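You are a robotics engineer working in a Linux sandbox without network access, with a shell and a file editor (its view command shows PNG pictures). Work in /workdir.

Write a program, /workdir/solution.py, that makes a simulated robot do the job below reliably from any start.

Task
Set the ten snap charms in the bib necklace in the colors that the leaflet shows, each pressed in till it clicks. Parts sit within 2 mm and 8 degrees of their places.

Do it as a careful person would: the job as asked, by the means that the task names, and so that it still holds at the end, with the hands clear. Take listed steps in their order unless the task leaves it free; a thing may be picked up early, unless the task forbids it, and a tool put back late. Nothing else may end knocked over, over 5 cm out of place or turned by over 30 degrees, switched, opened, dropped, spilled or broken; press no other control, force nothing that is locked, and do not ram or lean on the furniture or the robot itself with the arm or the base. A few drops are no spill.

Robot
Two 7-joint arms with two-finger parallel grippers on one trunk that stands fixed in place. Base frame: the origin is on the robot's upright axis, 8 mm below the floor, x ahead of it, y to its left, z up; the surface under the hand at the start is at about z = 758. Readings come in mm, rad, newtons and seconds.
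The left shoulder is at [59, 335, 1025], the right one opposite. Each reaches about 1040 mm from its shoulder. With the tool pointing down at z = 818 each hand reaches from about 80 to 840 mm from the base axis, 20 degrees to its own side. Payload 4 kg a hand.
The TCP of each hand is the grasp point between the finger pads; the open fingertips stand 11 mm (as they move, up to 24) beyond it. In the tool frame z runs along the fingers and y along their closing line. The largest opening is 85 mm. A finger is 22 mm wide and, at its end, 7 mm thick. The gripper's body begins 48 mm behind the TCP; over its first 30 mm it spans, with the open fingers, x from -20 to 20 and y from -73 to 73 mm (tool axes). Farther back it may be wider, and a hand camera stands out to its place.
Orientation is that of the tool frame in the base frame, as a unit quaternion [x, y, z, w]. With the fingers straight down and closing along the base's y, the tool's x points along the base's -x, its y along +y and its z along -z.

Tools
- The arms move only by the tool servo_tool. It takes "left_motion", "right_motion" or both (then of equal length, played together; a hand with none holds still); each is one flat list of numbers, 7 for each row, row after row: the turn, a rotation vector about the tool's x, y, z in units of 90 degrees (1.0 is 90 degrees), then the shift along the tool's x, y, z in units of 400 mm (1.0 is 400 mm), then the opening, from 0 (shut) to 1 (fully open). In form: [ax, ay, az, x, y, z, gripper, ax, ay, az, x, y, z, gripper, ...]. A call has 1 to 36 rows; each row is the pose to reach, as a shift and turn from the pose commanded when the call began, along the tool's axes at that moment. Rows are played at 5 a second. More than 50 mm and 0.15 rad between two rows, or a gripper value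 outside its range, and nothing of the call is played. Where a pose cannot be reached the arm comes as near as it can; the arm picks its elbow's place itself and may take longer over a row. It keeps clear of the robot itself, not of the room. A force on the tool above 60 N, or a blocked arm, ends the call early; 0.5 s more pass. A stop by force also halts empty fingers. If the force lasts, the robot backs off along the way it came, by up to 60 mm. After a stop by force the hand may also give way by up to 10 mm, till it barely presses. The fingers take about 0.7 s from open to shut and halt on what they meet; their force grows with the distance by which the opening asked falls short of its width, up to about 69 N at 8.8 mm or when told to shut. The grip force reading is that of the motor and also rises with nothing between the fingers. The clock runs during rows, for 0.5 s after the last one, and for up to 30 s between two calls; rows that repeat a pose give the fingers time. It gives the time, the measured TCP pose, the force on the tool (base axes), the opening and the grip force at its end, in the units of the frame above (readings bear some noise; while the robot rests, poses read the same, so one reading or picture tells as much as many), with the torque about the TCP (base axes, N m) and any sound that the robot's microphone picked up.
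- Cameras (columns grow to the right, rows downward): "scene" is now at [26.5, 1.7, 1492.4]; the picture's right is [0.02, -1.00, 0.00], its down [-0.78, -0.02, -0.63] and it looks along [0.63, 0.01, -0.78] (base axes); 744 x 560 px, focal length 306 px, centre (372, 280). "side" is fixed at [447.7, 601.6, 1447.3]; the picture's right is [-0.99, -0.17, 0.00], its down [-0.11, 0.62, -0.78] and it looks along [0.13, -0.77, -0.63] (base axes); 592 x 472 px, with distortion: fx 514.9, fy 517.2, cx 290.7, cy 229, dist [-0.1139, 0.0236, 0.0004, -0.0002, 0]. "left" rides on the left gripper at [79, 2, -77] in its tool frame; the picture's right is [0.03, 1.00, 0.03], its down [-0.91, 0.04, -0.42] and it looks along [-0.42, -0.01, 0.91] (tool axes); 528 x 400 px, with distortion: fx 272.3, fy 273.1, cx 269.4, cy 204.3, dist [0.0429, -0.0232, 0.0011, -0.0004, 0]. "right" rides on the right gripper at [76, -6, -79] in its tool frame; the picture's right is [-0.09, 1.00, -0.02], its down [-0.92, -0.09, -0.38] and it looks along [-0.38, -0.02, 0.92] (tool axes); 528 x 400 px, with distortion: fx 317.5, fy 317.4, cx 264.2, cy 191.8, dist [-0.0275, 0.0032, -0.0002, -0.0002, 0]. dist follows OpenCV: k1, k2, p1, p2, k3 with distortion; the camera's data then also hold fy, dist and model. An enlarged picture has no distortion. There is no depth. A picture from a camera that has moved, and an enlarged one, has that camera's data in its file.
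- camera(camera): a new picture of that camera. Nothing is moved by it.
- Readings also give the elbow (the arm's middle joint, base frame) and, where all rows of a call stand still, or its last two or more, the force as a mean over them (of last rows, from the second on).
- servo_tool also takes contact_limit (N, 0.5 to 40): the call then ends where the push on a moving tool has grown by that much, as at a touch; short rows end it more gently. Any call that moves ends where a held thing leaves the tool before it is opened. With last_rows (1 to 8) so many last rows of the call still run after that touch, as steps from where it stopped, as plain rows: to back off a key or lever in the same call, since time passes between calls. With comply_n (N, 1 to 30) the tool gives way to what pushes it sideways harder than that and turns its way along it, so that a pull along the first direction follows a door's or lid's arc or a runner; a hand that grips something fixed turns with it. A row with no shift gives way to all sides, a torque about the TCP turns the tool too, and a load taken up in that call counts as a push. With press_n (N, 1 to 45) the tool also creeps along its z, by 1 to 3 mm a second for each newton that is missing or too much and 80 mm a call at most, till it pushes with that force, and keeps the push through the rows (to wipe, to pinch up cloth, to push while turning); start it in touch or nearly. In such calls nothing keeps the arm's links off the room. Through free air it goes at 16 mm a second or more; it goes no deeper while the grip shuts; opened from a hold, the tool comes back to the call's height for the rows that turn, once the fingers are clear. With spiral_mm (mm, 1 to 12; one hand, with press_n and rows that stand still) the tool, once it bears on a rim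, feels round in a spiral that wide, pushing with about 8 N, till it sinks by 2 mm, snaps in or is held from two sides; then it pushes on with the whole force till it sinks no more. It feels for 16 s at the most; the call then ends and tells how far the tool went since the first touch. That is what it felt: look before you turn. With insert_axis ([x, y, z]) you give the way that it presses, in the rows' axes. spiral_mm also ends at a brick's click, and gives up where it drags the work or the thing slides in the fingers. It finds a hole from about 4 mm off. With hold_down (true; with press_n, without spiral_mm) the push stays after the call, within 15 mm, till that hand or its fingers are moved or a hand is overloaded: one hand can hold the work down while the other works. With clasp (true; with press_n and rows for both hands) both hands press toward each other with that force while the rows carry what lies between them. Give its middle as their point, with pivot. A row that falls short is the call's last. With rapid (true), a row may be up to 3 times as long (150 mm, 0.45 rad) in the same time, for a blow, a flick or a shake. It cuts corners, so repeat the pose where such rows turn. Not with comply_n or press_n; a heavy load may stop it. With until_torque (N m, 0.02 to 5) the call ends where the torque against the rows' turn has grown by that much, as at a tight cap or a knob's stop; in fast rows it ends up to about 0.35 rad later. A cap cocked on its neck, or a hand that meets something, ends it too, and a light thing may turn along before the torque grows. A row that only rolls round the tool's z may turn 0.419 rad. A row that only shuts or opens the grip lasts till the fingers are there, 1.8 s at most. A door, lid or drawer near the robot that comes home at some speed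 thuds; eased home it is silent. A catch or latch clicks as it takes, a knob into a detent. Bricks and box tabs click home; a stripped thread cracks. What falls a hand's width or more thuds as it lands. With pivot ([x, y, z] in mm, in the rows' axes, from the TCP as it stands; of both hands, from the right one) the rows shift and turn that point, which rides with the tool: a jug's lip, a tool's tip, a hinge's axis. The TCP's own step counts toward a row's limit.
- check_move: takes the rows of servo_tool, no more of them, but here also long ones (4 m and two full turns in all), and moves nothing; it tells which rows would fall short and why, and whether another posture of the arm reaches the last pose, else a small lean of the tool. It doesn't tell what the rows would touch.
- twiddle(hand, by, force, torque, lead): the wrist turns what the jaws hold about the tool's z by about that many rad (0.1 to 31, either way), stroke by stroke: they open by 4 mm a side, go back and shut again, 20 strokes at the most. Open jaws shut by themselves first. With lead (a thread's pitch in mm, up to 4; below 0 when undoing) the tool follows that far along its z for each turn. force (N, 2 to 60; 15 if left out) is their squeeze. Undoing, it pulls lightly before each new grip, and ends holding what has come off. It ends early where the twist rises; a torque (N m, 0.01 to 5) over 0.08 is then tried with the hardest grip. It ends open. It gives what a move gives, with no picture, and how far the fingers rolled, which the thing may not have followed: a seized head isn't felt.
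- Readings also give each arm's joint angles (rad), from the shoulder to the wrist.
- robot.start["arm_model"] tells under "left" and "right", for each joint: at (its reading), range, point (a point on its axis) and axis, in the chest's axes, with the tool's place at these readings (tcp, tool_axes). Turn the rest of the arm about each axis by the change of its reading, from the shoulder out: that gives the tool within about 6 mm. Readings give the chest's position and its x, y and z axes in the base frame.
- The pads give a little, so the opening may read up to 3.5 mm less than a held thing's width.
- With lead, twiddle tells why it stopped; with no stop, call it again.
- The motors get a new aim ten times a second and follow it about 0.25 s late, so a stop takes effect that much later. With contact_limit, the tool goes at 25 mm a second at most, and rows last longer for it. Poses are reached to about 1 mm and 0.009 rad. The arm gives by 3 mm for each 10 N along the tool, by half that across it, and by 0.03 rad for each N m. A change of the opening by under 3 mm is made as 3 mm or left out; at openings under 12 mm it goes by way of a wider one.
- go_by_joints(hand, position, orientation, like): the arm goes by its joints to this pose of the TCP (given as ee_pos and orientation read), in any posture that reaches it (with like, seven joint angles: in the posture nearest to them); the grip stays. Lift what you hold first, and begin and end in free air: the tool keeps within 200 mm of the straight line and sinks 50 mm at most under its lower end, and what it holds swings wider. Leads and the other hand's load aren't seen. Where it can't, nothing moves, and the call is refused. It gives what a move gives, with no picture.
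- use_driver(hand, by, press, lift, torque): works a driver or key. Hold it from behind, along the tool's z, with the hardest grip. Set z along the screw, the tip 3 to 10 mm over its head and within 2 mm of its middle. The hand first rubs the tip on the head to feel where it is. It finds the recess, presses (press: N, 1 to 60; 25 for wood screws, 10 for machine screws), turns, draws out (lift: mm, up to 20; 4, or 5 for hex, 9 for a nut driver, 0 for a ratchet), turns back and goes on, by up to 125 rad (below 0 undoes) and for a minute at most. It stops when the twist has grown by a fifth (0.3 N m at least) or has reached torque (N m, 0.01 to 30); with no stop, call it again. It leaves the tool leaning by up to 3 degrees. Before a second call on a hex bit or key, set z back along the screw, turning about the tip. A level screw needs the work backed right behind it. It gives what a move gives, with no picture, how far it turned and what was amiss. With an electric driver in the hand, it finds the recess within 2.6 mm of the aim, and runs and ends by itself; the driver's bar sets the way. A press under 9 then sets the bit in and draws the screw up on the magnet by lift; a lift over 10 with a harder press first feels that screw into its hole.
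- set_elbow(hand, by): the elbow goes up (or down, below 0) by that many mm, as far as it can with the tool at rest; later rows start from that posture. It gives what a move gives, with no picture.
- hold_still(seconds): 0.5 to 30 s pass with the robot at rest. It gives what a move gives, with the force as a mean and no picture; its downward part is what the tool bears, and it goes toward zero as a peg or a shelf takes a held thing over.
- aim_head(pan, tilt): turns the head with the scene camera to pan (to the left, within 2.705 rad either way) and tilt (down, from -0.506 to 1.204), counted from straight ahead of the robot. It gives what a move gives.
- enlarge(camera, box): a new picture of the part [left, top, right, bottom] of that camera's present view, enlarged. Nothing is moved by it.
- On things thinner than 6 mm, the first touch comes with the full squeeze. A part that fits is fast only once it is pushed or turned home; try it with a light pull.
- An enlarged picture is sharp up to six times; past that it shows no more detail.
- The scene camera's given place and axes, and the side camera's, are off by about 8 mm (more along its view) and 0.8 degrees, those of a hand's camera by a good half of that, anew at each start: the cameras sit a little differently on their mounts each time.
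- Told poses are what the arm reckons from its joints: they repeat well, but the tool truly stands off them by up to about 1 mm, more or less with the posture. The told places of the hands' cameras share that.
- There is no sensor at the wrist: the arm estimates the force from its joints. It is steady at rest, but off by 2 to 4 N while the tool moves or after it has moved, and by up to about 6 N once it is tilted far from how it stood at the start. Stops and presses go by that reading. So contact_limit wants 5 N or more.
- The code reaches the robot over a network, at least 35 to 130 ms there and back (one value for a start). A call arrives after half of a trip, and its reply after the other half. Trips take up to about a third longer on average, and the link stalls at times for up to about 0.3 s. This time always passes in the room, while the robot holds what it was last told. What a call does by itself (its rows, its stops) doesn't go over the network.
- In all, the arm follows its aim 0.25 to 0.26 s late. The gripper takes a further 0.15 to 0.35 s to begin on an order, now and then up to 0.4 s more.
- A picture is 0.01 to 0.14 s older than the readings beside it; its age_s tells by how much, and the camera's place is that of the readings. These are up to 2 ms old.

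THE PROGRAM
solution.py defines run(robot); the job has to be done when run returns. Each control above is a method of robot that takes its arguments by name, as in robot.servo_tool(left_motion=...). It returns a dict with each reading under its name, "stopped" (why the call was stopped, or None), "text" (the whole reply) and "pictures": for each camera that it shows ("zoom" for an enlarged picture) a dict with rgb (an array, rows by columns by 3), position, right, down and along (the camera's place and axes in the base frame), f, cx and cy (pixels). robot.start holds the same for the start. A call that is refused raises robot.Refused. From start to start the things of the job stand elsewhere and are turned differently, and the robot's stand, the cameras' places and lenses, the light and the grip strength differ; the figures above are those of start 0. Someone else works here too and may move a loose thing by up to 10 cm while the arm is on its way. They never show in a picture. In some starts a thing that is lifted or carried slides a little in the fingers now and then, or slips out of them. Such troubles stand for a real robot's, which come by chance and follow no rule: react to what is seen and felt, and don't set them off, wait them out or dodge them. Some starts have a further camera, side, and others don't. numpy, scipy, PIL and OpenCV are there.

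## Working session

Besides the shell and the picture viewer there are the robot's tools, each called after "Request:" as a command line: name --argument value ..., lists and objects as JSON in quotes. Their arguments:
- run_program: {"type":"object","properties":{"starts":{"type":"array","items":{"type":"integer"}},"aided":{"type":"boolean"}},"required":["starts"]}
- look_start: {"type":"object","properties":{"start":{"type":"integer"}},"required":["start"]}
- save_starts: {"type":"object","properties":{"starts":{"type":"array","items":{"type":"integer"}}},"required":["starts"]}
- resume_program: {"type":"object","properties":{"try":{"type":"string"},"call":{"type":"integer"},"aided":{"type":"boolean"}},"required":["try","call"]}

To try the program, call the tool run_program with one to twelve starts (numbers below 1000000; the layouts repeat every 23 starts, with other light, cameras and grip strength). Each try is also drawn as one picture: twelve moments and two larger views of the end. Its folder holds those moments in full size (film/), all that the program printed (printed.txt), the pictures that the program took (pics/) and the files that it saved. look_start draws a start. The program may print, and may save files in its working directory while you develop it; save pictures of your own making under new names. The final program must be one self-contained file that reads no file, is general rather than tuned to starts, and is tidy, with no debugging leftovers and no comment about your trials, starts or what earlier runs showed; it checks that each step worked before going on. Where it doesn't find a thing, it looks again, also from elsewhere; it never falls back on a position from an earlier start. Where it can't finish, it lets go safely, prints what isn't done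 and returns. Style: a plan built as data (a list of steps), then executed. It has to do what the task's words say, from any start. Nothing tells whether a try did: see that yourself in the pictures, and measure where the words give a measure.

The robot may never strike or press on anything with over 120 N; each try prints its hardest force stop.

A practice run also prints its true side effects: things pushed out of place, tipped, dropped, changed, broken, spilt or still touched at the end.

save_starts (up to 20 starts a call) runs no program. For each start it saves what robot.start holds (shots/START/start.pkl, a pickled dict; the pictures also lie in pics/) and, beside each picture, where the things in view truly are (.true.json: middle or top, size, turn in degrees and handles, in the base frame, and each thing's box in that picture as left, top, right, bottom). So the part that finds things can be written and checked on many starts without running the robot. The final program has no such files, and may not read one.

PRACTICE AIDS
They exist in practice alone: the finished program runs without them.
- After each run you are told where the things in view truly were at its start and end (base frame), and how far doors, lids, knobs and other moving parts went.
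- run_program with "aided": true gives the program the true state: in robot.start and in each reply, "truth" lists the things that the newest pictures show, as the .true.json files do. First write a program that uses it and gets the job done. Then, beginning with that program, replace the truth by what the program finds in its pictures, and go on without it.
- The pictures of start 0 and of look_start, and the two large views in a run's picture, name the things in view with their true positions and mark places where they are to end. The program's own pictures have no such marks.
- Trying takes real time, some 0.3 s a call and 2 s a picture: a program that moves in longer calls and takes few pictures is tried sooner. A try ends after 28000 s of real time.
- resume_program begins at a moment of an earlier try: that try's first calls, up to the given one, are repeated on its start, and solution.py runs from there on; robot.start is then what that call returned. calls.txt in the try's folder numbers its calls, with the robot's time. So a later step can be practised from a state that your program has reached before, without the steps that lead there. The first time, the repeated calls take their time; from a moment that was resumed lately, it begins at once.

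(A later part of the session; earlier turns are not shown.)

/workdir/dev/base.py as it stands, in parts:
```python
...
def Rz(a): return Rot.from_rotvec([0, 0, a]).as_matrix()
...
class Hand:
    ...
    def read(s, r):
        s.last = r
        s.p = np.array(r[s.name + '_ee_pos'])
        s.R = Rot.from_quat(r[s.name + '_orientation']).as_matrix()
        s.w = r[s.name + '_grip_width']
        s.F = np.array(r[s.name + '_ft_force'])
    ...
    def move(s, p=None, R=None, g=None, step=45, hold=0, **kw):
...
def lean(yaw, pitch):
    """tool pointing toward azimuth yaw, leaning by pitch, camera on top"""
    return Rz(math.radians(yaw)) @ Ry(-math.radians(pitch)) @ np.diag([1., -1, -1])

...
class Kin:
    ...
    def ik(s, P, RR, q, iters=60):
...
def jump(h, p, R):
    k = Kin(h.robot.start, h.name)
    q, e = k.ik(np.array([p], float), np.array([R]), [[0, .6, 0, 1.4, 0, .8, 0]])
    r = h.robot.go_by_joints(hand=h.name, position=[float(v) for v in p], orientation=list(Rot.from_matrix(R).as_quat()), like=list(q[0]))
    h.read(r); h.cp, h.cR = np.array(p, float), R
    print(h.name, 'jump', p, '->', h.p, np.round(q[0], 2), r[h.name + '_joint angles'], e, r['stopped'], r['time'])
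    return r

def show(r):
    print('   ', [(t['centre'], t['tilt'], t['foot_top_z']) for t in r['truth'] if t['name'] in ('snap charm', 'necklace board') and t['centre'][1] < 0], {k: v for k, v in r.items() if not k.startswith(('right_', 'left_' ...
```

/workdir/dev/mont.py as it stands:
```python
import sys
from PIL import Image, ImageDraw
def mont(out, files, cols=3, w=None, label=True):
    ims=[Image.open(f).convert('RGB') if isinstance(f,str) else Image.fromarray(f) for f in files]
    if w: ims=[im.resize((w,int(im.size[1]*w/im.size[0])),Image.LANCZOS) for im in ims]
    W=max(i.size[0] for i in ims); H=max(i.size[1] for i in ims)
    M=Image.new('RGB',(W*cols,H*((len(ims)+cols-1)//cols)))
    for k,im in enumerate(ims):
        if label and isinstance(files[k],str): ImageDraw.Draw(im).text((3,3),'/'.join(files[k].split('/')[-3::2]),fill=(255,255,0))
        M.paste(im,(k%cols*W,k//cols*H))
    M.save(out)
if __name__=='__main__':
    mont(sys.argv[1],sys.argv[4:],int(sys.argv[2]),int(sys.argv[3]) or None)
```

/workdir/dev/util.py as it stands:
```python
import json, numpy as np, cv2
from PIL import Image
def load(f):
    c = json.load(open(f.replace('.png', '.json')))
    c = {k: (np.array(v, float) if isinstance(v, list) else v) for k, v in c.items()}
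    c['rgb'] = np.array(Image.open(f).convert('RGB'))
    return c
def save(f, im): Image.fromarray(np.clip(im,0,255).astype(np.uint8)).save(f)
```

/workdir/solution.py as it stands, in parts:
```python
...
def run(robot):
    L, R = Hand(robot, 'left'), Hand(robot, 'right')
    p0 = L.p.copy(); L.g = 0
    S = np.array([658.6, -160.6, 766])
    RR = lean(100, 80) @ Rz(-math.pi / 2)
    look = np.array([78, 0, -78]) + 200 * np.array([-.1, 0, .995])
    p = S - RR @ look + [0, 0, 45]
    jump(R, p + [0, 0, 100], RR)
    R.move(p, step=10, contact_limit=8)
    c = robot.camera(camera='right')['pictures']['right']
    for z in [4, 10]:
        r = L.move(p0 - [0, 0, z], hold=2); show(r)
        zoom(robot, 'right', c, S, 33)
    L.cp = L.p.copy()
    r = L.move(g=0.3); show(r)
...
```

View /workdir/view/a.png

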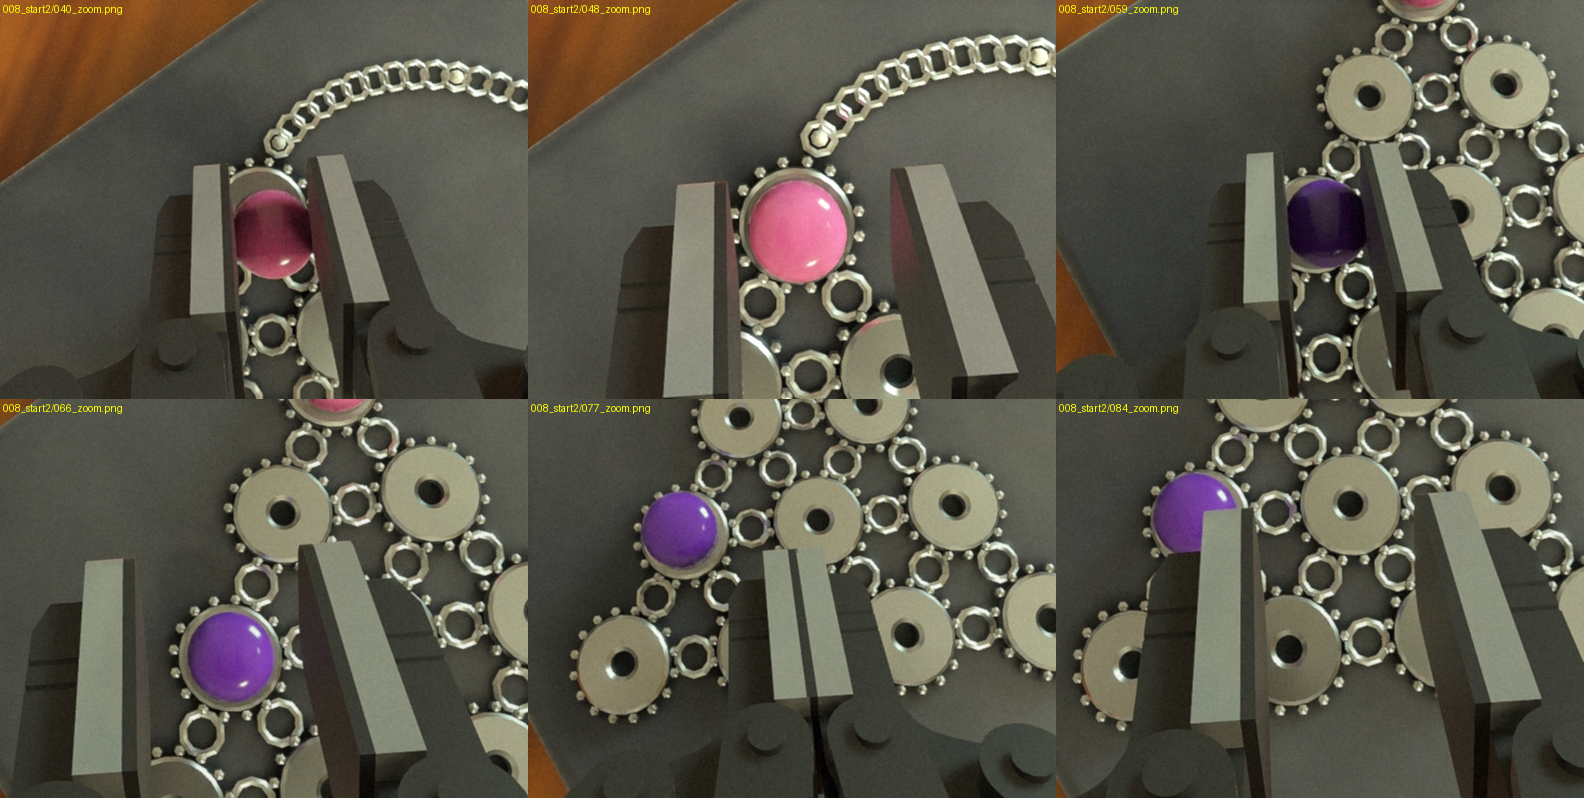

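```bash
cd /workdir; python3 - <<'E'
s=open('solution.py').read()
s=s.replace("RR = lean(100, 80) @ Rz(-math.pi / 2)","RR = lean(60, 50) @ Rz(math.pi)")
s=s.replace("p = S - RR @ look + [0, 0, 45]","p = S - 200 * Rz(math.radians(60))[:, 0] - RR @ [78, 0, -78] + [0, 0, 18]")
s=s.replace("[[0, .6, 0, 1.4, 0, .8, 0]]","[[-1, 1.2, -1, 1.8, 0, .8, -2]]")
open('solution.py','w').write(s)
E
python3 - <<'E'
import sys; sys.path.insert(0,'/workdir/dev')
from base import *
s=pickle.load(open('/workdir/shots/2/start.pkl','rb'))
k=Kin(s,'right')
S = np.array([658.6, -160.6, 766])
for az in [60,90,120]:
  RR = lean(az, 50) @ Rz(math.pi);p = S - 200 * Rz(math.radians(az))[:, 0] - RR @ [78, 0, -78] + [0, 0, 18]
  print(p,k.ik(np.array([p,p+[0,0,100]]),np.array([RR]*2),[[-1, 1.2, -1, 1.8, 0, .8, -2]]*2))
E
```

```text
[ 613.54445006 -238.63850166  793.61403301] (array([[-0.75393276,  1.11490541, -0.79722663,  1.82927533, -0.68503628,
         0.26105282, -1.05203201],
       [-0.70898984,  0.83077302, -0.70986413,  1.81723511, -0.77337743,
         0.48198223, -1.17124917]]), array([9.15848152e-16, 9.67309179e-16]))
[ 658.6        -250.71109988  793.61403301] (array([[-0.48978843,  1.21566754, -0.52561469,  1.13448233, -0.39552926,
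         1.11043267, -1.11417474],
       [-0.51210579,  1.07066507, -0.5878224 ,  1.11839751, -0.37324371,
         1.22214537, -1.24912099]]), array([5.67986813e-16, 6.11884469e-16]))
[ 703.65554994 -238.63850166  793.61403301] (array([[-0.04969593,  1.74052015, -0.6905102 ,  0.08491   , -0.05836945,
         1.99204   , -1.07571708],
       [-0.04189128,  1.60431163, -0.75705777,  0.08491   , -0.02518824,
         1.99204   , -1.16812906]]), array([0.52486692, 0.48405206]))
```

Request:
resume_program --try "008_start2" --call 31 --aided true

```text
start 2: the program ran to its end; ended at 104 s after 32 calls; force stops 0; side effects: bib charm is still touched; picture: runs/012_start2/film.png
truly, at the start (base frame, mm): necklace board middle [620.0, -130.0, 753.0], turned 157.0 degrees; snap charm middle [589.0, 188.0, 748.0], turned 16.0 degrees; snap charm middle [662.0, 129.0, 762.0], turned -79.0 degrees; snap charm middle [637.0, 160.0, 761.0], turned -162.0 degrees; snap charm middle [582.0, 230.0, 748.0], turned 146.0 degrees; snap charm middle [539.0, 123.0, 761.0], turned 157.0 degrees; snap charm middle [545.0, 88.0, 761.0], turned -86.0 degrees; snap charm middle [588.0, 76.0, 748.0], turned 114.0 degrees; snap charm middle [652.0, 209.0, 748.0], turned 113.0 degrees; snap charm middle [778.0, 189.0, 748.0], turned -34.0 degrees; snap charm middle [685.0, 131.0, 761.0], turned -101.0 degrees; order slip middle [511.0, 476.0, 741.0], turned -79.0 degrees; hang tag middle [638.0, 480.0, 741.0], turned -74.0 degrees; eyelet press lever middle [764.0, 607.0, 996.0], turned to -0.0 degrees (shut 0.0, open 50.0); flower brooch middle [485.0, 583.0, 745.0], turned -169.0 degrees; gift box lid middle [614.0, 603.0, 768.0], turned -166.0 degrees
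truly, at the end (base frame, mm): necklace board middle [619.0, -130.0, 753.0], turned 157.0 degrees; snap charm middle [589.0, 188.0, 748.0], turned 16.0 degrees; snap charm middle [662.0, 129.0, 762.0], turned -79.0 degrees; snap charm middle [637.0, 160.0, 761.0], turned -162.0 degrees; snap charm middle [497.0, 183.0, 748.0], turned 156.0 degrees; snap charm middle [539.0, 123.0, 761.0], turned 157.0 degrees; snap charm middle [545.0, 88.0, 761.0], turned -86.0 degrees; snap charm middle [588.0, 76.0, 748.0], turned 114.0 degrees; snap charm middle [658.0, -161.0, 785.0], turned 140.0 degrees; snap charm middle [778.0, 189.0, 748.0], turned -34.0 degrees; snap charm middle [685.0, 131.0, 761.0], turned -101.0 degrees; leaflet middle [911.0, -162.0, 935.0], turned -79.0 degrees; label printer print button middle [878.0, 30.0, 828.0], slid to -0.0 (shut 0.0, open 2.0); charm holder middle [618.0, 140.0, 750.0], turned -79.0 degrees; label printer power button middle [865.0, 97.0, 828.0], slid to -0.0 (shut 0.0, open 2.0); label printer middle [890.0, 66.0, 783.0], turned -79.0 degrees
truly, parts that move: eyelet press lever turns from 0 (shut) to 50 (open) degrees: -0 at the start, -0 to -0 on the way, -0 at the end; label printer print button slides from 0 (shut) to 2 (open) mm: -0 at the start, -0 to -0 on the way, -0 at the end; label printer power button slides from 0 (shut) to 2 (open) mm: -0 at the start, -0 to -0 on the way, -0 at the end
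1, -0.197, 0.761, 0.098, 0.948, 0.237]
    [([620.0, -130.0, 753.0], 0, [741.0, 766.0]), ([659.0, -161.0, 769.0], 0, [762.0, 777.0])] {} []
left move [ 657.2 -158.4  826.9] -> [ 657.7 -158.7  826.9] ang err [ 0.0063  0.0093 -0.0023] F [1.3 1.5 0.5] w 26.1 0.2 stopped None t 94.1 q [0.517, 1.014, -0.244, 1.091, 0.084, 0.56, 0.269]
    [([620.0, -130.0, 753.0], 0, [741.0, 766.0]), ([659.0, -161.0, 769.0], 0, [762.0, 777.0])] {} []
left move [ 656.9 -157.8  796.5] -> [ 656.7 -157.4  796.2] ang err [ 0.0063  0.0093 -0.0023] F [1.7 1.4 0.5] w 26.1 0.0 stopped None t 95.5 q [0.517, 1.054, -0.241, 1.112, 0.087, 0.499, 0.274]
    [([620.0, -130.0, 753.0], 0, [741.0, 766.0]), ([659.0, -161.0, 769.0], 0, [762.0, 777.0])] {} []
left move [ 656.9 -157.8  796.5] -> [ 656.9 -157.2  796.6] ang err [ 0.0074  0.0072 -0.0008] F [2.8 1.3 1.9] w 16.8 68.8 stopped None t 97.7 q [0.517, 1.054, -0.241, 1.114, 0.087, 0.499, 0.274]
    [([620.0, -130.0, 753.0], 0, [741.0, 766.0]), ([659.0, -161.0, 770.0], 1, [762.0, 777.0])] {} []
left move [ 656.9 -157.8  797.5] -> [ 656.9 -157.2  796.6] ang err [ 0.0074  0.0072 -0.0008] F [3.  1.4 2.1] w 16.8 68.7 stopped None t 99.0 q [0.517, 1.054, -0.241, 1.114, 0.089, 0.499, 0.274]
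    [([620.0, -130.0, 753.0], 0, [741.0, 766.0]), ([659.0, -161.0, 770.0], 1, [762.0, 777.0])] {} []
left move [ 656.9 -157.8  798.5] -> [ 656.6 -157.6  797.6] ang err [ 0.0082  0.0089 -0.001 ] F [2.1 2.1 1.5] w 16.8 68.6 stopped None t 100.2 q [0.518, 1.052, -0.239, 1.112, 0.087, 0.503, 0.272]
    [([619.0, -130.0, 753.0], 0, [741.0, 766.0]), ([658.0, -161.0, 770.0], 1, [763.0, 778.0])] {} []
left move [ 656.9 -157.8  800.5] -> [ 656.4 -157.9  799.6] ang err [ 0.0063  0.0093 -0.0023] F [1.8 1.1 1.7] w 16.8 68.2 stopped None t 101.5 q [0.517, 1.049, -0.241, 1.112, 0.087, 0.504, 0.272]
    [([619.0, -130.0, 753.0], 0, [741.0, 766.0]), ([658.0, -161.0, 772.0], 0, [765.0, 780.0])] {} []
left move [ 656.9 -157.8  804.5] -> [ 656.2 -157.6  803.5] ang err [ 0.0063  0.0093 -0.0023] F [1.3 0.6 1.1] w 16.8 68.9 stopped None t 102.7 q [0.517, 1.044, -0.241, 1.112, 0.087, 0.511, 0.272]
    [([619.0, -130.0, 753.0], 0, [741.0, 766.0]), ([658.0, -161.0, 776.0], 0, [769.0, 784.0])] {} []
left move [ 656.9 -157.8  812.5] -> [ 656.  -157.4  811.8] ang err [ 0.0063  0.0093 -0.0023] F [1.2 2.2 0.7] w 16.8 68.6 stopped None t 103.9 q [0.517, 1.031, -0.243, 1.11, 0.086, 0.525, 0.271]
    [([619.0, -130.0, 753.0], 0, [741.0, 766.0]), ([658.0, -161.0, 785.0], 0, [777.0, 792.0])] {} []
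```

```bash
cd /workdir; sed -e 's/ q \[.*//; s/left_//g; s/ang err \[[^]]*\]//; s/(\[620.0, -130.0, 753.0\], 0, \[741.0, 766.0\]), //' runs/012*/printed.txt | cut -c1-260 | head -38;  python3 dev/mont.py view/a.png 3 0 $(ls runs/012*/pics/*.png | tail -5)
```

```text
right jump [ 613.54445006 -238.63850166  893.61403301] -> [ 613.7 -238.7  893.9] [-0.71  0.83 -0.71  1.82 -0.77  0.48 -1.17] [-0.695, 0.82, -0.679, 1.82, -0.824, 0.499, -1.126] [1.16915914e-15] None 65.5
right move [ 613.5 -238.6  793.6] -> [ 613.3 -239.   794.1]  F [ 0.8 -2.   2.3] w 85.3 0.1 stopped None t 70.2
left move [ 657.2 -158.4  802.9] -> [ 656.1 -158.   800.4]  F [1.  1.  2.7] w 16.8 68.8 stopped None t 71.6
    [([657.0, -161.0, 774.0], 2, [766.0, 781.0])] {} []
left move [ 657.2 -158.4  796.9] -> [ 657.1 -158.1  796.5]  F [0.  1.7 4.1] w 16.8 68.1 stopped None t 72.9
    [([659.0, -161.0, 770.0], 2, [762.0, 777.0])] {} []
left move [ 657.1 -158.1  796.5] -> [ 655.9 -158.   794.3]  F [0.3 2.  1.2] w 25.2 0.1 stopped None t 74.2
    [([659.0, -161.0, 769.0], 0, [762.0, 777.0])] {} []
left move [ 655.9 -158.   834.3] -> [ 654.9 -158.2  832.4]  F [ 1.   1.4 -0.1] w 25.2 0.0 stopped None t 75.6
    [([659.0, -161.0, 769.0], 0, [762.0, 777.0])] {} []
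left move [ 659.8 -162.2  823.6] -> [ 659.7 -162.   823.3]  F [2.  1.5 1.5] w 0.0 50.1 stopped None t 77.4
    [([659.0, -161.0, 769.0], 0, [762.0, 777.0])] {} []
left move [ 659.8 -162.2  806.6] -> [ 659.8 -161.7  805.9]  F [-0.2  0.5  1.3] w 0.0 49.6 stopped None t 78.6
    [([659.0, -161.0, 769.0], 0, [762.0, 777.0])] {} []
left move [ 659.8 -162.2  803.6] -> [ 660.  -161.8  803.8]  F [0.9 0.2 2.3] w 0.0 59.2 stopped None t 80.0
    [([659.0, -161.0, 769.0], 0, [762.0, 777.0])] {} []
left move [ 659.8 -162.2  800.6] -> [ 660.3 -161.9  803.7]  F [0.4 0.5 5. ] w 0.0 59.2 stopped None t 81.3
    [([659.0, -161.0, 769.0], 0, [762.0, 777.0])] {} []
left move [ 659.8 -162.2  797.6] -> [ 660.4 -161.9  803.6]  F [-1.8  2.3  8.8] w 0.0 58.4 stopped None t 82.5
    [([659.0, -161.0, 769.0], 0, [762.0, 777.0])] {} []
left move [ 659.8 -162.2  793.6] -> [ 660.3 -161.9  803.5]  F [-3.9  4.  13.2] w 0.0 58.9 stopped None t 83.7
    [([659.0, -161.0, 769.0], 0, [762.0, 777.0])] {} []
left move [ 659.8 -162.2  788.6] -> [ 660.3 -161.9  803.5]  F [-6.4  6.2 18.9] w 0.0 58.5 stopped None t 84.9
    [([659.0, -161.0, 769.0], 0, [762.0, 777.0])] {} []
left move [ 659.8 -162.2  783.6] -> [ 660.3 -161.9  803.4]  F [-9.   8.4 24.5] w 0.0 59.1 stopped None t 86.2
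    [([659.0, -161.0, 769.0], 0, [762.0, 777.0])] {} []
left move [ 659.8 -162.2  778.6] -> [ 660.3 -161.9  803.4]  F [-11.6  10.7  30.1] w 0.0 58.8 stopped None t 87.4
    [([659.0, -161.0, 769.0], 0, [762.0, 777.0])] {} []
left move [ 659.8 -162.2  773.6] -> [ 660.3 -161.9  803.3]  F [-12.3  11.8  35.4] w 0.0 59.1 stopped None t 88.6
    [([659.0, -161.0, 769.0], 0, [762.0, 777.0])] {} []
left move [ 659.8 -162.2  768.6] -> [ 660.2 -161.9  803.3]  F [-14.7  13.9  40.9] w 0.0 58.6 stopped None t 89.9
    [([659.0, -161.0, 769.0], 0, [762.0, 777.0])] {} []
left move [ 659.8 -162.2  803.6] -> [ 660.4 -161.8  803.8]  F [-0.1 -0.3  2.7] w 0.0 58.3 stopped None t 91.1
    [([659.0, -161.0, 769.0], 0, [762.0, 777.0])] {} []
left move [ 659.8 -162.2  833.6] -> [ 660.6 -162.   833.7]  F [1.6 2.5 1. ] w 0.0 49.6 stopped None t 92.3
    [([659.0, -161.0, 769.0], 0, [762.0, 777.0])] {} []
left move [ 657.2 -158.4  826.9] -> [ 657.7 -158.7  826.9]  F [1.3 1.5 0.5] w 26.1 0.2 stopped None t 94.1
    [([659.0, -161.0, 769.0], 0, [762.0, 777.0])] {} []
```

View /workdir/view/a.png

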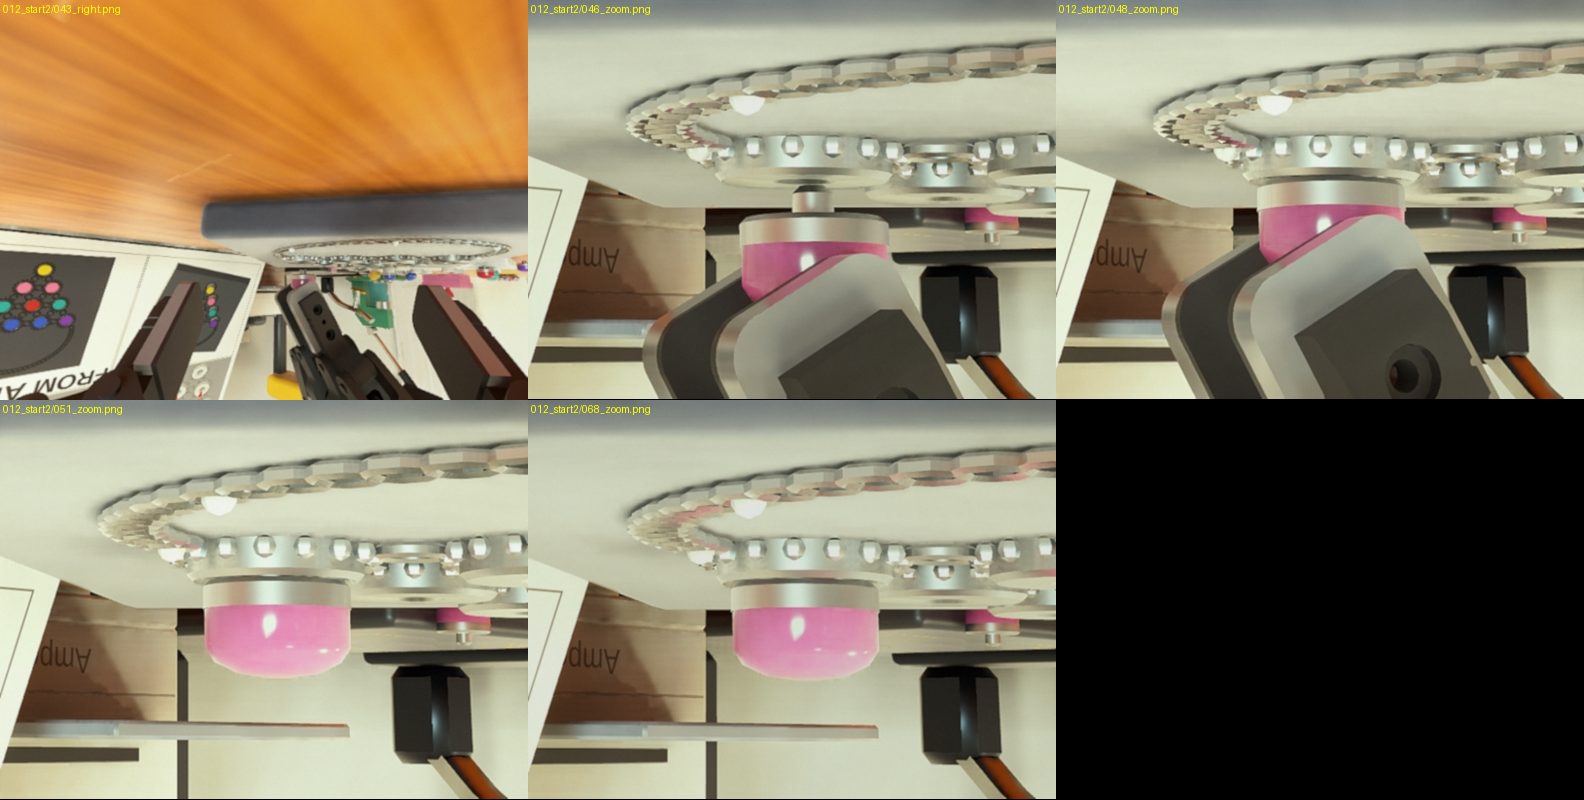

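```bash
cd /workdir; cat dev/base.py > solution.py; cat >> solution.py <<'E'

def run(robot):
    L, R = Hand(robot, 'left'), Hand(robot, 'right')
    p0 = L.p.copy() + [651.88 - 659.77, -96.36 + 160.68, 0]; L.g = 0
    L.move(p0 + [0, 0, 5], hold=3)
    for z in [4, 6, 8, 10, 12, 14, 16, 20, 24, 28, 32, 36, 42, 20, 10, 8, 6, 4, 0, -6]:
        r = L.move(p0 - [0, 0, z], hold=2); show(r)
    print('\n' * 3000)
E
```

```text
(no output)
```

Request:
resume_program --try "008_start2" --call 31 --aided true

```text
start 2: the program ran to its end; ended at 78 s after 21 calls; force stops 0; side effects: bib charm is still touched; picture: runs/013_start2/film.png
truly, at the start (base frame, mm): necklace board middle [620.0, -130.0, 753.0], turned 157.0 degrees; snap charm middle [589.0, 188.0, 748.0], turned 16.0 degrees; snap charm middle [662.0, 129.0, 762.0], turned -79.0 degrees; snap charm middle [637.0, 160.0, 761.0], turned -162.0 degrees; snap charm middle [582.0, 230.0, 748.0], turned 146.0 degrees; snap charm middle [539.0, 123.0, 761.0], turned 157.0 degrees; snap charm middle [545.0, 88.0, 761.0], turned -86.0 degrees; snap charm middle [588.0, 76.0, 748.0], turned 114.0 degrees; snap charm middle [652.0, 209.0, 748.0], turned 113.0 degrees; snap charm middle [778.0, 189.0, 748.0], turned -34.0 degrees; snap charm middle [685.0, 131.0, 761.0], turned -101.0 degrees; order slip middle [511.0, 476.0, 741.0], turned -79.0 degrees; hang tag middle [638.0, 480.0, 741.0], turned -74.0 degrees; eyelet press lever middle [764.0, 607.0, 996.0], turned to -0.0 degrees (shut 0.0, open 50.0); flower brooch middle [485.0, 583.0, 745.0], turned -169.0 degrees; gift box lid middle [614.0, 603.0, 768.0], turned -166.0 degrees
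truly, at the end (base frame, mm): necklace board middle [620.0, -129.0, 765.0], turned 158.0 degrees; snap charm middle [589.0, 188.0, 748.0], turned 16.0 degrees; snap charm middle [662.0, 129.0, 762.0], turned -79.0 degrees; snap charm middle [637.0, 160.0, 761.0], turned -162.0 degrees; snap charm middle [497.0, 183.0, 748.0], turned 156.0 degrees; snap charm middle [539.0, 123.0, 761.0], turned 157.0 degrees; snap charm middle [545.0, 88.0, 761.0], turned -86.0 degrees; snap charm middle [588.0, 76.0, 748.0], turned 114.0 degrees; snap charm middle [650.0, -96.0, 782.0], turned 138.0 degrees; snap charm middle [778.0, 189.0, 748.0], turned -34.0 degrees; snap charm middle [685.0, 131.0, 761.0], turned -101.0 degrees; charm holder middle [618.0, 140.0, 750.0], turned -79.0 degrees; label printer print button middle [878.0, 30.0, 828.0], slid to -0.0 (shut 0.0, open 2.0); leaflet middle [911.0, -162.0, 935.0], turned -79.0 degrees; label printer power button middle [865.0, 97.0, 828.0], slid to -0.0 (shut 0.0, open 2.0); label printer middle [890.0, 66.0, 783.0], turned -79.0 degrees
truly, parts that move: eyelet press lever turns from 0 (shut) to 50 (open) degrees: -0 at the start, -0 to -0 on the way, -0 at the end; label printer print button slides from 0 (shut) to 2 (open) mm: -0 at the start, -0 to -0 on the way, -0 at the end; label printer power button slides from 0 (shut) to 2 (open) mm: -0 at the start, -0 to -0 on the way, -0 at the end
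```

```bash
cd /workdir; sed -e 's/ q \[.*//; s/left_//g; s/ang err \[[^]]*\]//; s/(\[620.0, -130.0, 753.0\], 0, \[741.0, 766.0\]), //' runs/013*/printed.txt | cut -c1-260 | grep .
```

```text
left move [649.3 -94.1 811.9] -> [647.9 -93.6 810. ]  F [2.  2.2 1.4] w 16.8 69.1 stopped None t 53.7
left move [649.3 -94.1 802.9] -> [648.2 -93.6 800.8]  F [0.8 2.5 2.2] w 16.8 69.1 stopped None t 54.9
    [([650.0, -96.0, 774.0], 2, [766.0, 782.0])] {} []
left move [649.3 -94.1 800.9] -> [648.5 -93.6 799.1]  F [0.8 2.4 1. ] w 16.8 68.7 stopped None t 56.1
    [([619.0, -130.0, 753.0], 0, [741.0, 766.0]), ([650.0, -96.0, 772.0], 2, [764.0, 780.0])] {} []
left move [649.3 -94.1 798.9] -> [648.8 -93.9 797.8]  F [0.8 3.2 3. ] w 16.8 68.8 stopped None t 57.4
    [([619.0, -130.0, 753.0], 0, [741.0, 766.0]), ([650.0, -97.0, 771.0], 2, [763.0, 779.0])] {} []
left move [649.3 -94.1 796.9] -> [649.1 -94.2 797.6]  F [0.2 3.5 5.8] w 16.8 68.2 stopped None t 58.6
    [([619.0, -130.0, 753.0], 0, [741.0, 766.0]), ([650.0, -97.0, 771.0], 2, [763.0, 778.0])] {} []
left move [649.3 -94.1 794.9] -> [648.9 -94.  797.6]  F [0.5 3.  6.9] w 16.8 68.7 stopped None t 59.8
    [([619.0, -130.0, 753.0], 0, [741.0, 766.0]), ([650.0, -97.0, 771.0], 2, [763.0, 778.0])] {} []
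left move [649.3 -94.1 792.9] -> [649.1 -94.2 797.5]  F [0.1 3.3 9.1] w 16.8 68.9 stopped None t 61.0
    [([619.0, -130.0, 753.0], 0, [741.0, 766.0]), ([651.0, -97.0, 771.0], 2, [763.0, 778.0])] {} []
left move [649.3 -94.1 790.9] -> [649.1 -94.1 797.4]  F [-1.1  4.2 11.5] w 16.8 68.2 stopped None t 62.3
    [([619.0, -130.0, 753.0], 0, [741.0, 766.0]), ([651.0, -97.0, 771.0], 2, [763.0, 778.0])] {} []
left move [649.3 -94.1 786.9] -> [649.2 -93.7 796.5]  F [-3.4  5.3 15.6] w 16.8 68.8 stopped None t 63.5
    [([619.0, -130.0, 753.0], 0, [741.0, 766.0]), ([650.0, -97.0, 770.0], 1, [762.0, 777.0])] {'heard': 'snap'} []
left move [649.3 -94.1 782.9] -> [649.2 -93.7 796.5]  F [-5.7  7.7 20.5] w 16.8 69.3 stopped None t 64.7
    [([619.0, -130.0, 753.0], 0, [741.0, 766.0]), ([650.0, -97.0, 770.0], 1, [762.0, 777.0])] {} []
left move [649.3 -94.1 778.9] -> [649.1 -93.7 796.5]  F [-7.8  9.4 25.6] w 16.8 68.4 stopped None t 65.9
    [([619.0, -130.0, 753.0], 0, [741.0, 766.0]), ([650.0, -97.0, 770.0], 1, [762.0, 777.0])] {} []
left move [649.3 -94.1 774.9] -> [649.1 -93.7 796.5]  F [-9.9 11.1 30.6] w 16.8 69.0 stopped None t 67.2
    [([619.0, -130.0, 753.0], 0, [741.0, 766.0]), ([650.0, -97.0, 770.0], 1, [762.0, 777.0])] {} []
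left move [649.3 -94.1 770.9] -> [649.1 -93.7 796.4]  F [-11.3  12.   35. ] w 16.8 68.3 stopped None t 68.4
    [([619.0, -130.0, 753.0], 0, [741.0, 766.0]), ([650.0, -97.0, 770.0], 1, [762.0, 777.0])] {} []
left move [649.3 -94.1 764.9] -> [649.  -93.7 796.3]  F [-15.3  15.1  43. ] w 16.8 69.0 stopped None t 69.6
    [([619.0, -130.0, 753.0], 0, [741.0, 766.0]), ([650.0, -97.0, 770.0], 1, [762.0, 777.0])] {} []
left move [649.3 -94.1 786.9] -> [649.1 -93.8 796.4]  F [-3.8  6.2 16.6] w 16.8 68.6 stopped None t 70.9
    [([619.0, -130.0, 753.0], 0, [741.0, 766.0]), ([650.0, -97.0, 770.0], 1, [762.0, 777.0])] {} []
left move [649.3 -94.1 796.9] -> [649.2 -93.9 796.4]  F [1.5 2.1 4. ] w 16.8 68.6 stopped None t 72.1
    [([619.0, -130.0, 753.0], 0, [741.0, 766.0]), ([650.0, -97.0, 770.0], 1, [762.0, 777.0])] {} []
left move [649.3 -94.1 798.9] -> [649.2 -93.9 796.4]  F [2.7 1.3 1.8] w 16.8 68.7 stopped None t 73.4
    [([619.0, -130.0, 753.0], 0, [741.0, 766.0]), ([650.0, -97.0, 770.0], 1, [762.0, 777.0])] {} []
left move [649.3 -94.1 800.9] -> [647.8 -93.4 796.3]  F [ 1.3  3.6 -2.1] w 16.8 68.6 stopped None t 74.6
    [([618.0, -129.0, 754.0], 0, [741.0, 766.0]), ([649.0, -96.0, 770.0], 0, [762.0, 777.0])] {} []
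left move [649.3 -94.1 802.9] -> [648.2 -94.  798.8]  F [ 1.1  2.1 -4.9] w 16.8 69.0 stopped None t 75.9
    [([619.0, -129.0, 755.0], 1, [741.0, 770.0]), ([650.0, -97.0, 772.0], 1, [765.0, 780.0])] {} []
left move [649.3 -94.1 806.9] -> [649.  -93.5 803.1]  F [ 1.2  0.9 -5. ] w 16.8 68.6 stopped None t 77.1
    [([620.0, -129.0, 759.0], 2, [743.0, 775.0]), ([651.0, -96.0, 776.0], 1, [769.0, 784.0])] {} []
left move [649.3 -94.1 812.9] -> [649.  -93.7 808.8]  F [ 1.3  2.  -4.7] w 16.8 68.7 stopped None t 78.3
    [([620.0, -129.0, 765.0], 2, [749.0, 780.0]), ([650.0, -96.0, 782.0], 1, [775.0, 790.0])] {} []
```

Request:
save_starts --starts '[23,24,25,26,27,28,29,30,31,32,33,34,35,36,37,38,39,40,41,42]'

```text
shots/23: start.pkl, pics/000_scene.true.json, pics/000_right.true.json, pics/000_left.true.json, pics/000_side.true.json
shots/24: start.pkl, pics/000_scene.true.json, pics/000_right.true.json, pics/000_left.true.json, pics/000_side.true.json
shots/25: start.pkl, pics/000_scene.true.json, pics/000_right.true.json, pics/000_left.true.json, pics/000_side.true.json
shots/26: start.pkl, pics/000_scene.true.json, pics/000_right.true.json, pics/000_left.true.json, pics/000_side.true.json
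shots/27: start.pkl, pics/000_scene.true.json, pics/000_right.true.json, pics/000_left.true.json, pics/000_side.true.json
shots/28: start.pkl, pics/000_scene.true.json, pics/000_right.true.json, pics/000_left.true.json, pics/000_side.true.json
shots/29: start.pkl, pics/000_scene.true.json, pics/000_right.true.json, pics/000_left.true.json, pics/000_side.true.json
shots/30: start.pkl, pics/000_scene.true.json, pics/000_right.true.json, pics/000_left.true.json, pics/000_side.true.json
shots/31: start.pkl, pics/000_scene.true.json, pics/000_right.true.json, pics/000_left.true.json, pics/000_side.true.json
shots/32: start.pkl, pics/000_scene.true.json, pics/000_right.true.json, pics/000_left.true.json, pics/000_side.true.json
shots/33: start.pkl, pics/000_scene.true.json, pics/000_right.true.json, pics/000_left.true.json, pics/000_side.true.json
shots/34: start.pkl, pics/000_scene.true.json, pics/000_right.true.json, pics/000_left.true.json, pics/000_side.true.json
shots/35: start.pkl, pics/000_scene.true.json, pics/000_right.true.json, pics/000_left.true.json, pics/000_side.true.json
shots/36: start.pkl, pics/000_scene.true.json, pics/000_right.true.json, pics/000_left.true.json, pics/000_side.true.json
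shots/37: start.pkl, pics/000_scene.true.json, pics/000_right.true.json, pics/000_left.true.json, pics/000_side.true.json
shots/38: start.pkl, pics/000_scene.true.json, pics/000_right.true.json, pics/000_left.true.json, pics/000_side.true.json
shots/39: start.pkl, pics/000_scene.true.json, pics/000_right.true.json, pics/000_left.true.json, pics/000_side.true.json
shots/40: start.pkl, pics/000_scene.true.json, pics/000_right.true.json, pics/000_left.true.json, pics/000_side.true.json
shots/41: start.pkl, pics/000_scene.true.json, pics/000_right.true.json, pics/000_left.true.json, pics/000_side.true.json
shots/42: start.pkl, pics/000_scene.true.json, pics/000_right.true.json, pics/000_left.true.json, pics/000_side.true.json
```

```bash
cd /workdir; cat > dev/summ2.py <<'E'
import pickle, json, glob, numpy as np, sys
for i in map(int,sys.argv[1:]):
    s=pickle.load(open(f'shots/{i}/start.pkl','rb'))
    th={}
    for f in glob.glob(f'shots/{i}/pics/*.true.json'):
        for t in json.load(open(f))['things']:
            th[(t['name'],tuple(t['centre']))]=t
    T={t['name']:t for t in th.values()}
    b=T['necklace board']
    print(i,len(s['pictures']),[int(v) for v in b['centre']],b['size'][0],b['yaw'],b['foot_top_z'][0],' '.join('%d,%d,%d/%d'%(*t['centre'][:2],t['centre'][2]-b['foot_top_z'][0],t['tilt']) for k,t in sorted(th.items()) if t['name']=='snap charm'))
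E
python3 dev/summ2.py 0 2 17 $(seq 23 42)
```

```text
0 4 [593, -128, 770] 174.0 61.0 758.0 569,86,22/0 607,83,22/0 644,97,20/0 667,63,20/0 670,204,7/0 684,163,7/0 697,93,20/0 727,37,7/0 727,168,7/0 755,75,7/0
2 4 [620, -130, 753] 177.0 157.0 741.0 539,123,20/31 545,88,20/0 582,230,7/0 588,76,7/0 589,188,7/0 637,160,20/31 652,209,7/0 662,129,21/0 685,131,20/31 778,189,7/180
17 4 [626, -167, 755] 194.0 -94.0 741.0 601,57,21/0 608,99,21/0 660,141,8/0 674,45,21/0 676,103,20/0 710,39,21/0 714,150,8/0 752,110,8/0 778,5,8/0 862,23,8/180
23 4 [593, -128, 770] 174.0 61.0 758.0 569,86,22/0 607,83,22/0 644,97,20/0 667,63,20/0 670,204,7/0 684,163,7/0 697,93,20/0 727,37,7/0 727,168,7/0 755,75,7/0
24 4 [554, -118, 761] 192.0 -84.0 747.0 499,72,21/0 506,132,23/0 531,106,21/0 547,134,23/0 590,176,8/0 631,99,23/0 637,192,8/0 643,62,8/0 656,234,8/0 675,84,21/0
25 4 [620, -130, 753] 177.0 157.0 741.0 539,123,20/31 545,88,20/0 582,230,7/0 588,76,7/0 589,188,7/0 637,160,20/31 652,209,7/0 662,129,21/0 684,130,20/31 777,193,7/31
26 4 [540, -36, 761] 200.0 -120.0 747.0 478,211,21/0 488,156,21/0 526,155,21/0 543,266,8/0 565,153,21/0 581,270,8/0 603,152,21/0 604,192,21/0 621,255,8/0 689,171,8/180
27 4 [577, -209, 770] 192.0 129.0 756.0 523,-81,8/180 533,17,25/0 578,-19,21/0 580,80,8/0 606,18,20/30 618,-16,21/0 624,74,8/0 628,130,8/0 670,13,20/0 710,52,20/0
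28 4 [612, -220, 770] 174.0 -91.0 758.0 547,93,19/0 548,39,20/0 582,47,19/0 588,138,7/0 658,123,7/0 663,27,19/0 696,133,7/0 705,-10,19/0 716,45,19/0 718,-40,7/0
29 4 [590, -76, 760] 179.0 -68.0 747.0 535,161,19/0 538,83,7/0 546,263,7/0 575,217,7/0 577,125,19/0 611,153,19/0 614,254,7/0 633,118,19/0 672,275,7/0 703,159,19/0
30 4 [648, -171, 769] 198.0 -101.0 755.0 586,8,22/0 588,124,8/0 598,-27,8/0 603,38,21/0 622,13,22/0 639,88,8/0 671,6,21/0 704,160,8/0 761,67,8/0 762,30,8/0
31 4 [591, 37, 771] 198.0 96.0 757.0 488,212,20/0 501,171,20/0 553,336,8/0 555,168,20/0 566,285,8/0 574,194,20/0 610,206,20/0 631,313,8/0 642,238,19/31 664,205,19/31
32 4 [617, -178, 760] 190.0 -112.0 747.0 542,184,8/31 575,76,20/0 602,142,8/0 604,61,21/0 623,99,20/0 643,64,21/0 681,154,8/0 692,190,8/0 698,63,20/0 762,152,8/180
33 4 [652, -72, 764] 183.0 -84.0 751.0 529,141,20/0 546,116,21/0 555,232,7/0 580,163,21/0 596,212,7/0 617,82,7/0 624,144,19/31 669,228,7/0 690,123,20/0 728,152,20/0
34 4 [590, -276, 771] 186.0 -95.0 758.0 589,-74,20/31 604,-46,20/0 622,-117,8/0 666,-71,20/0 673,39,8/0 674,-128,8/0 727,-91,20/0 746,13,8/0 749,-133,20/0 767,-67,20/31
35 4 [628, -127, 772] 183.0 -93.0 760.0 582,160,21/0 603,106,21/0 624,212,7/0 636,35,7/0 639,94,21/0 674,83,21/0 687,146,19/0 713,200,7/0 724,84,19/0 753,193,8/90
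36 4 [549, -241, 771] 191.0 -95.0 758.0 515,-3,20/0 554,-62,22/0 578,-6,20/0 593,-64,22/0 595,43,8/0 619,-7,20/0 632,-100,8/0 682,59,8/0 749,-39,9/90 753,-119,8/31
37 4 [656, -179, 759] 199.0 -35.0 744.0 574,63,20/0 595,27,21/0 615,172,9/0 633,30,21/0 638,10,20/0 642,125,9/0 706,189,9/0 710,36,21/0 714,145,9/0 737,28,20/31
38 4 [639, -178, 760] 200.0 -19.0 746.0 546,108,21/0 570,52,22/0 606,57,22/0 613,153,8/0 629,201,8/0 642,62,22/0 673,110,22/0 701,206,8/0 705,54,21/0 756,112,8/0
39 4 [591, 3, 758] 194.0 122.0 745.0 500,257,20/0 525,206,21/0 549,301,8/0 561,171,8/0 596,203,20/31 610,349,8/0 651,336,8/0 656,267,20/0 657,140,8/180 716,226,8/0
40 4 [626, -167, 755] 194.0 -94.0 741.0 601,57,21/0 608,99,21/0 660,141,8/0 674,45,21/0 676,103,20/0 710,39,21/0 714,150,8/0 752,110,8/0 778,5,8/0 823,24,8/180
41 4 [601, 72, 757] 194.0 -81.0 743.0 496,245,20/0 499,343,8/31 510,202,20/0 545,212,20/0 581,223,20/0 586,351,8/0 592,316,8/31 628,189,8/180 657,366,8/0 701,298,8/0
42 4 [541, -206, 754] 174.0 46.0 741.0 466,-1,19/0 486,54,21/0 531,24,19/0 551,98,8/0 559,7,21/0 575,58,19/31 575,137,8/0 604,-16,19/0 642,121,8/0 647,-9,19/0
```

```bash
cd /workdir; cat > dev/t2.py <<'E'
import sys; sys.path.insert(0,'dev')
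from util import *
def bp(c,u,v,y):
    d=c['along']+c['right']*(u-c['cx'])/c['f']+c['down']*(v-c['cy'])/c['f']
    return c['position']+d*(y-c['position'][1])/d[1]
c=load('runs/006_start2/pics/011_zoom.png')
for n,u,v,y in [('tipL',186,347,104),('tipR',225,347,104),('box',104,147,105),('box',101,69,105),('box',149,147,105),('cam',335,118,102),('cam',388,142,102),('cam',420,97,102),('cam',368,72,102),('body',140,103,120),('body',291,103,120),('link',187,282,105),('link',239,282,105)]:
    P=bp(c,u,v,y); print(n,np.round([P[0]-499.6,869.6-P[2]],1))
c=load('runs/006_start2/pics/015_zoom.png')
for n,u,v,y in [('tip',231,341,110),('tip',243,341,110),('tip',281,341,110),('tip',292,341,110),('fol',219,730-400,113),('fol',304,730-400,113),('cpl',193,668-400,110),('cpl',338,668-400,110),('kn',139,575-400,110),('kn',396,572-400,110),('cam',254,570-400,25),('cam',320,570-400,25)]:
    P=bp(c,u,v,y); print(n,np.round([P[0]-500.4,870.5-P[2]],1))
ims=[]
for i in [17,22,13,18,11,20]:
    ims.append(load(f'shots/{i}/pics/000_left.png')['rgb'][::-1,::-1])
from mont import mont
mont('view/a.png',ims,3)
E
python3 dev/t2.py
```

```text
tipL [-13.1  20. ]
tipR [ 8.7 20. ]
box [-54.7 -89.5]
box [ -54.5 -124.9]
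box [-32.3 -89. ]
cam [  55.8 -100.5]
cam [ 81.8 -89. ]
cam [  93.5 -108.7]
cam [  68.5 -120. ]
body [ -36.9 -109.1]
body [  38.5 -107.1]
link [-12.9 -18.4]
link [ 15.  -18.1]
tip [-19.1  19. ]
tip [-12.2  19.1]
tip [ 9.5 19.2]
tip [15.7 19.2]
fol [-26.   13.4]
fol [22.7 13.7]
cpl [-40.  -25.1]
cpl [ 38.5 -24.1]
kn [-66.7 -75.6]
kn [ 63.6 -74.3]
cam [-13.  -88.1]
cam [ 10.6 -87.6]
```

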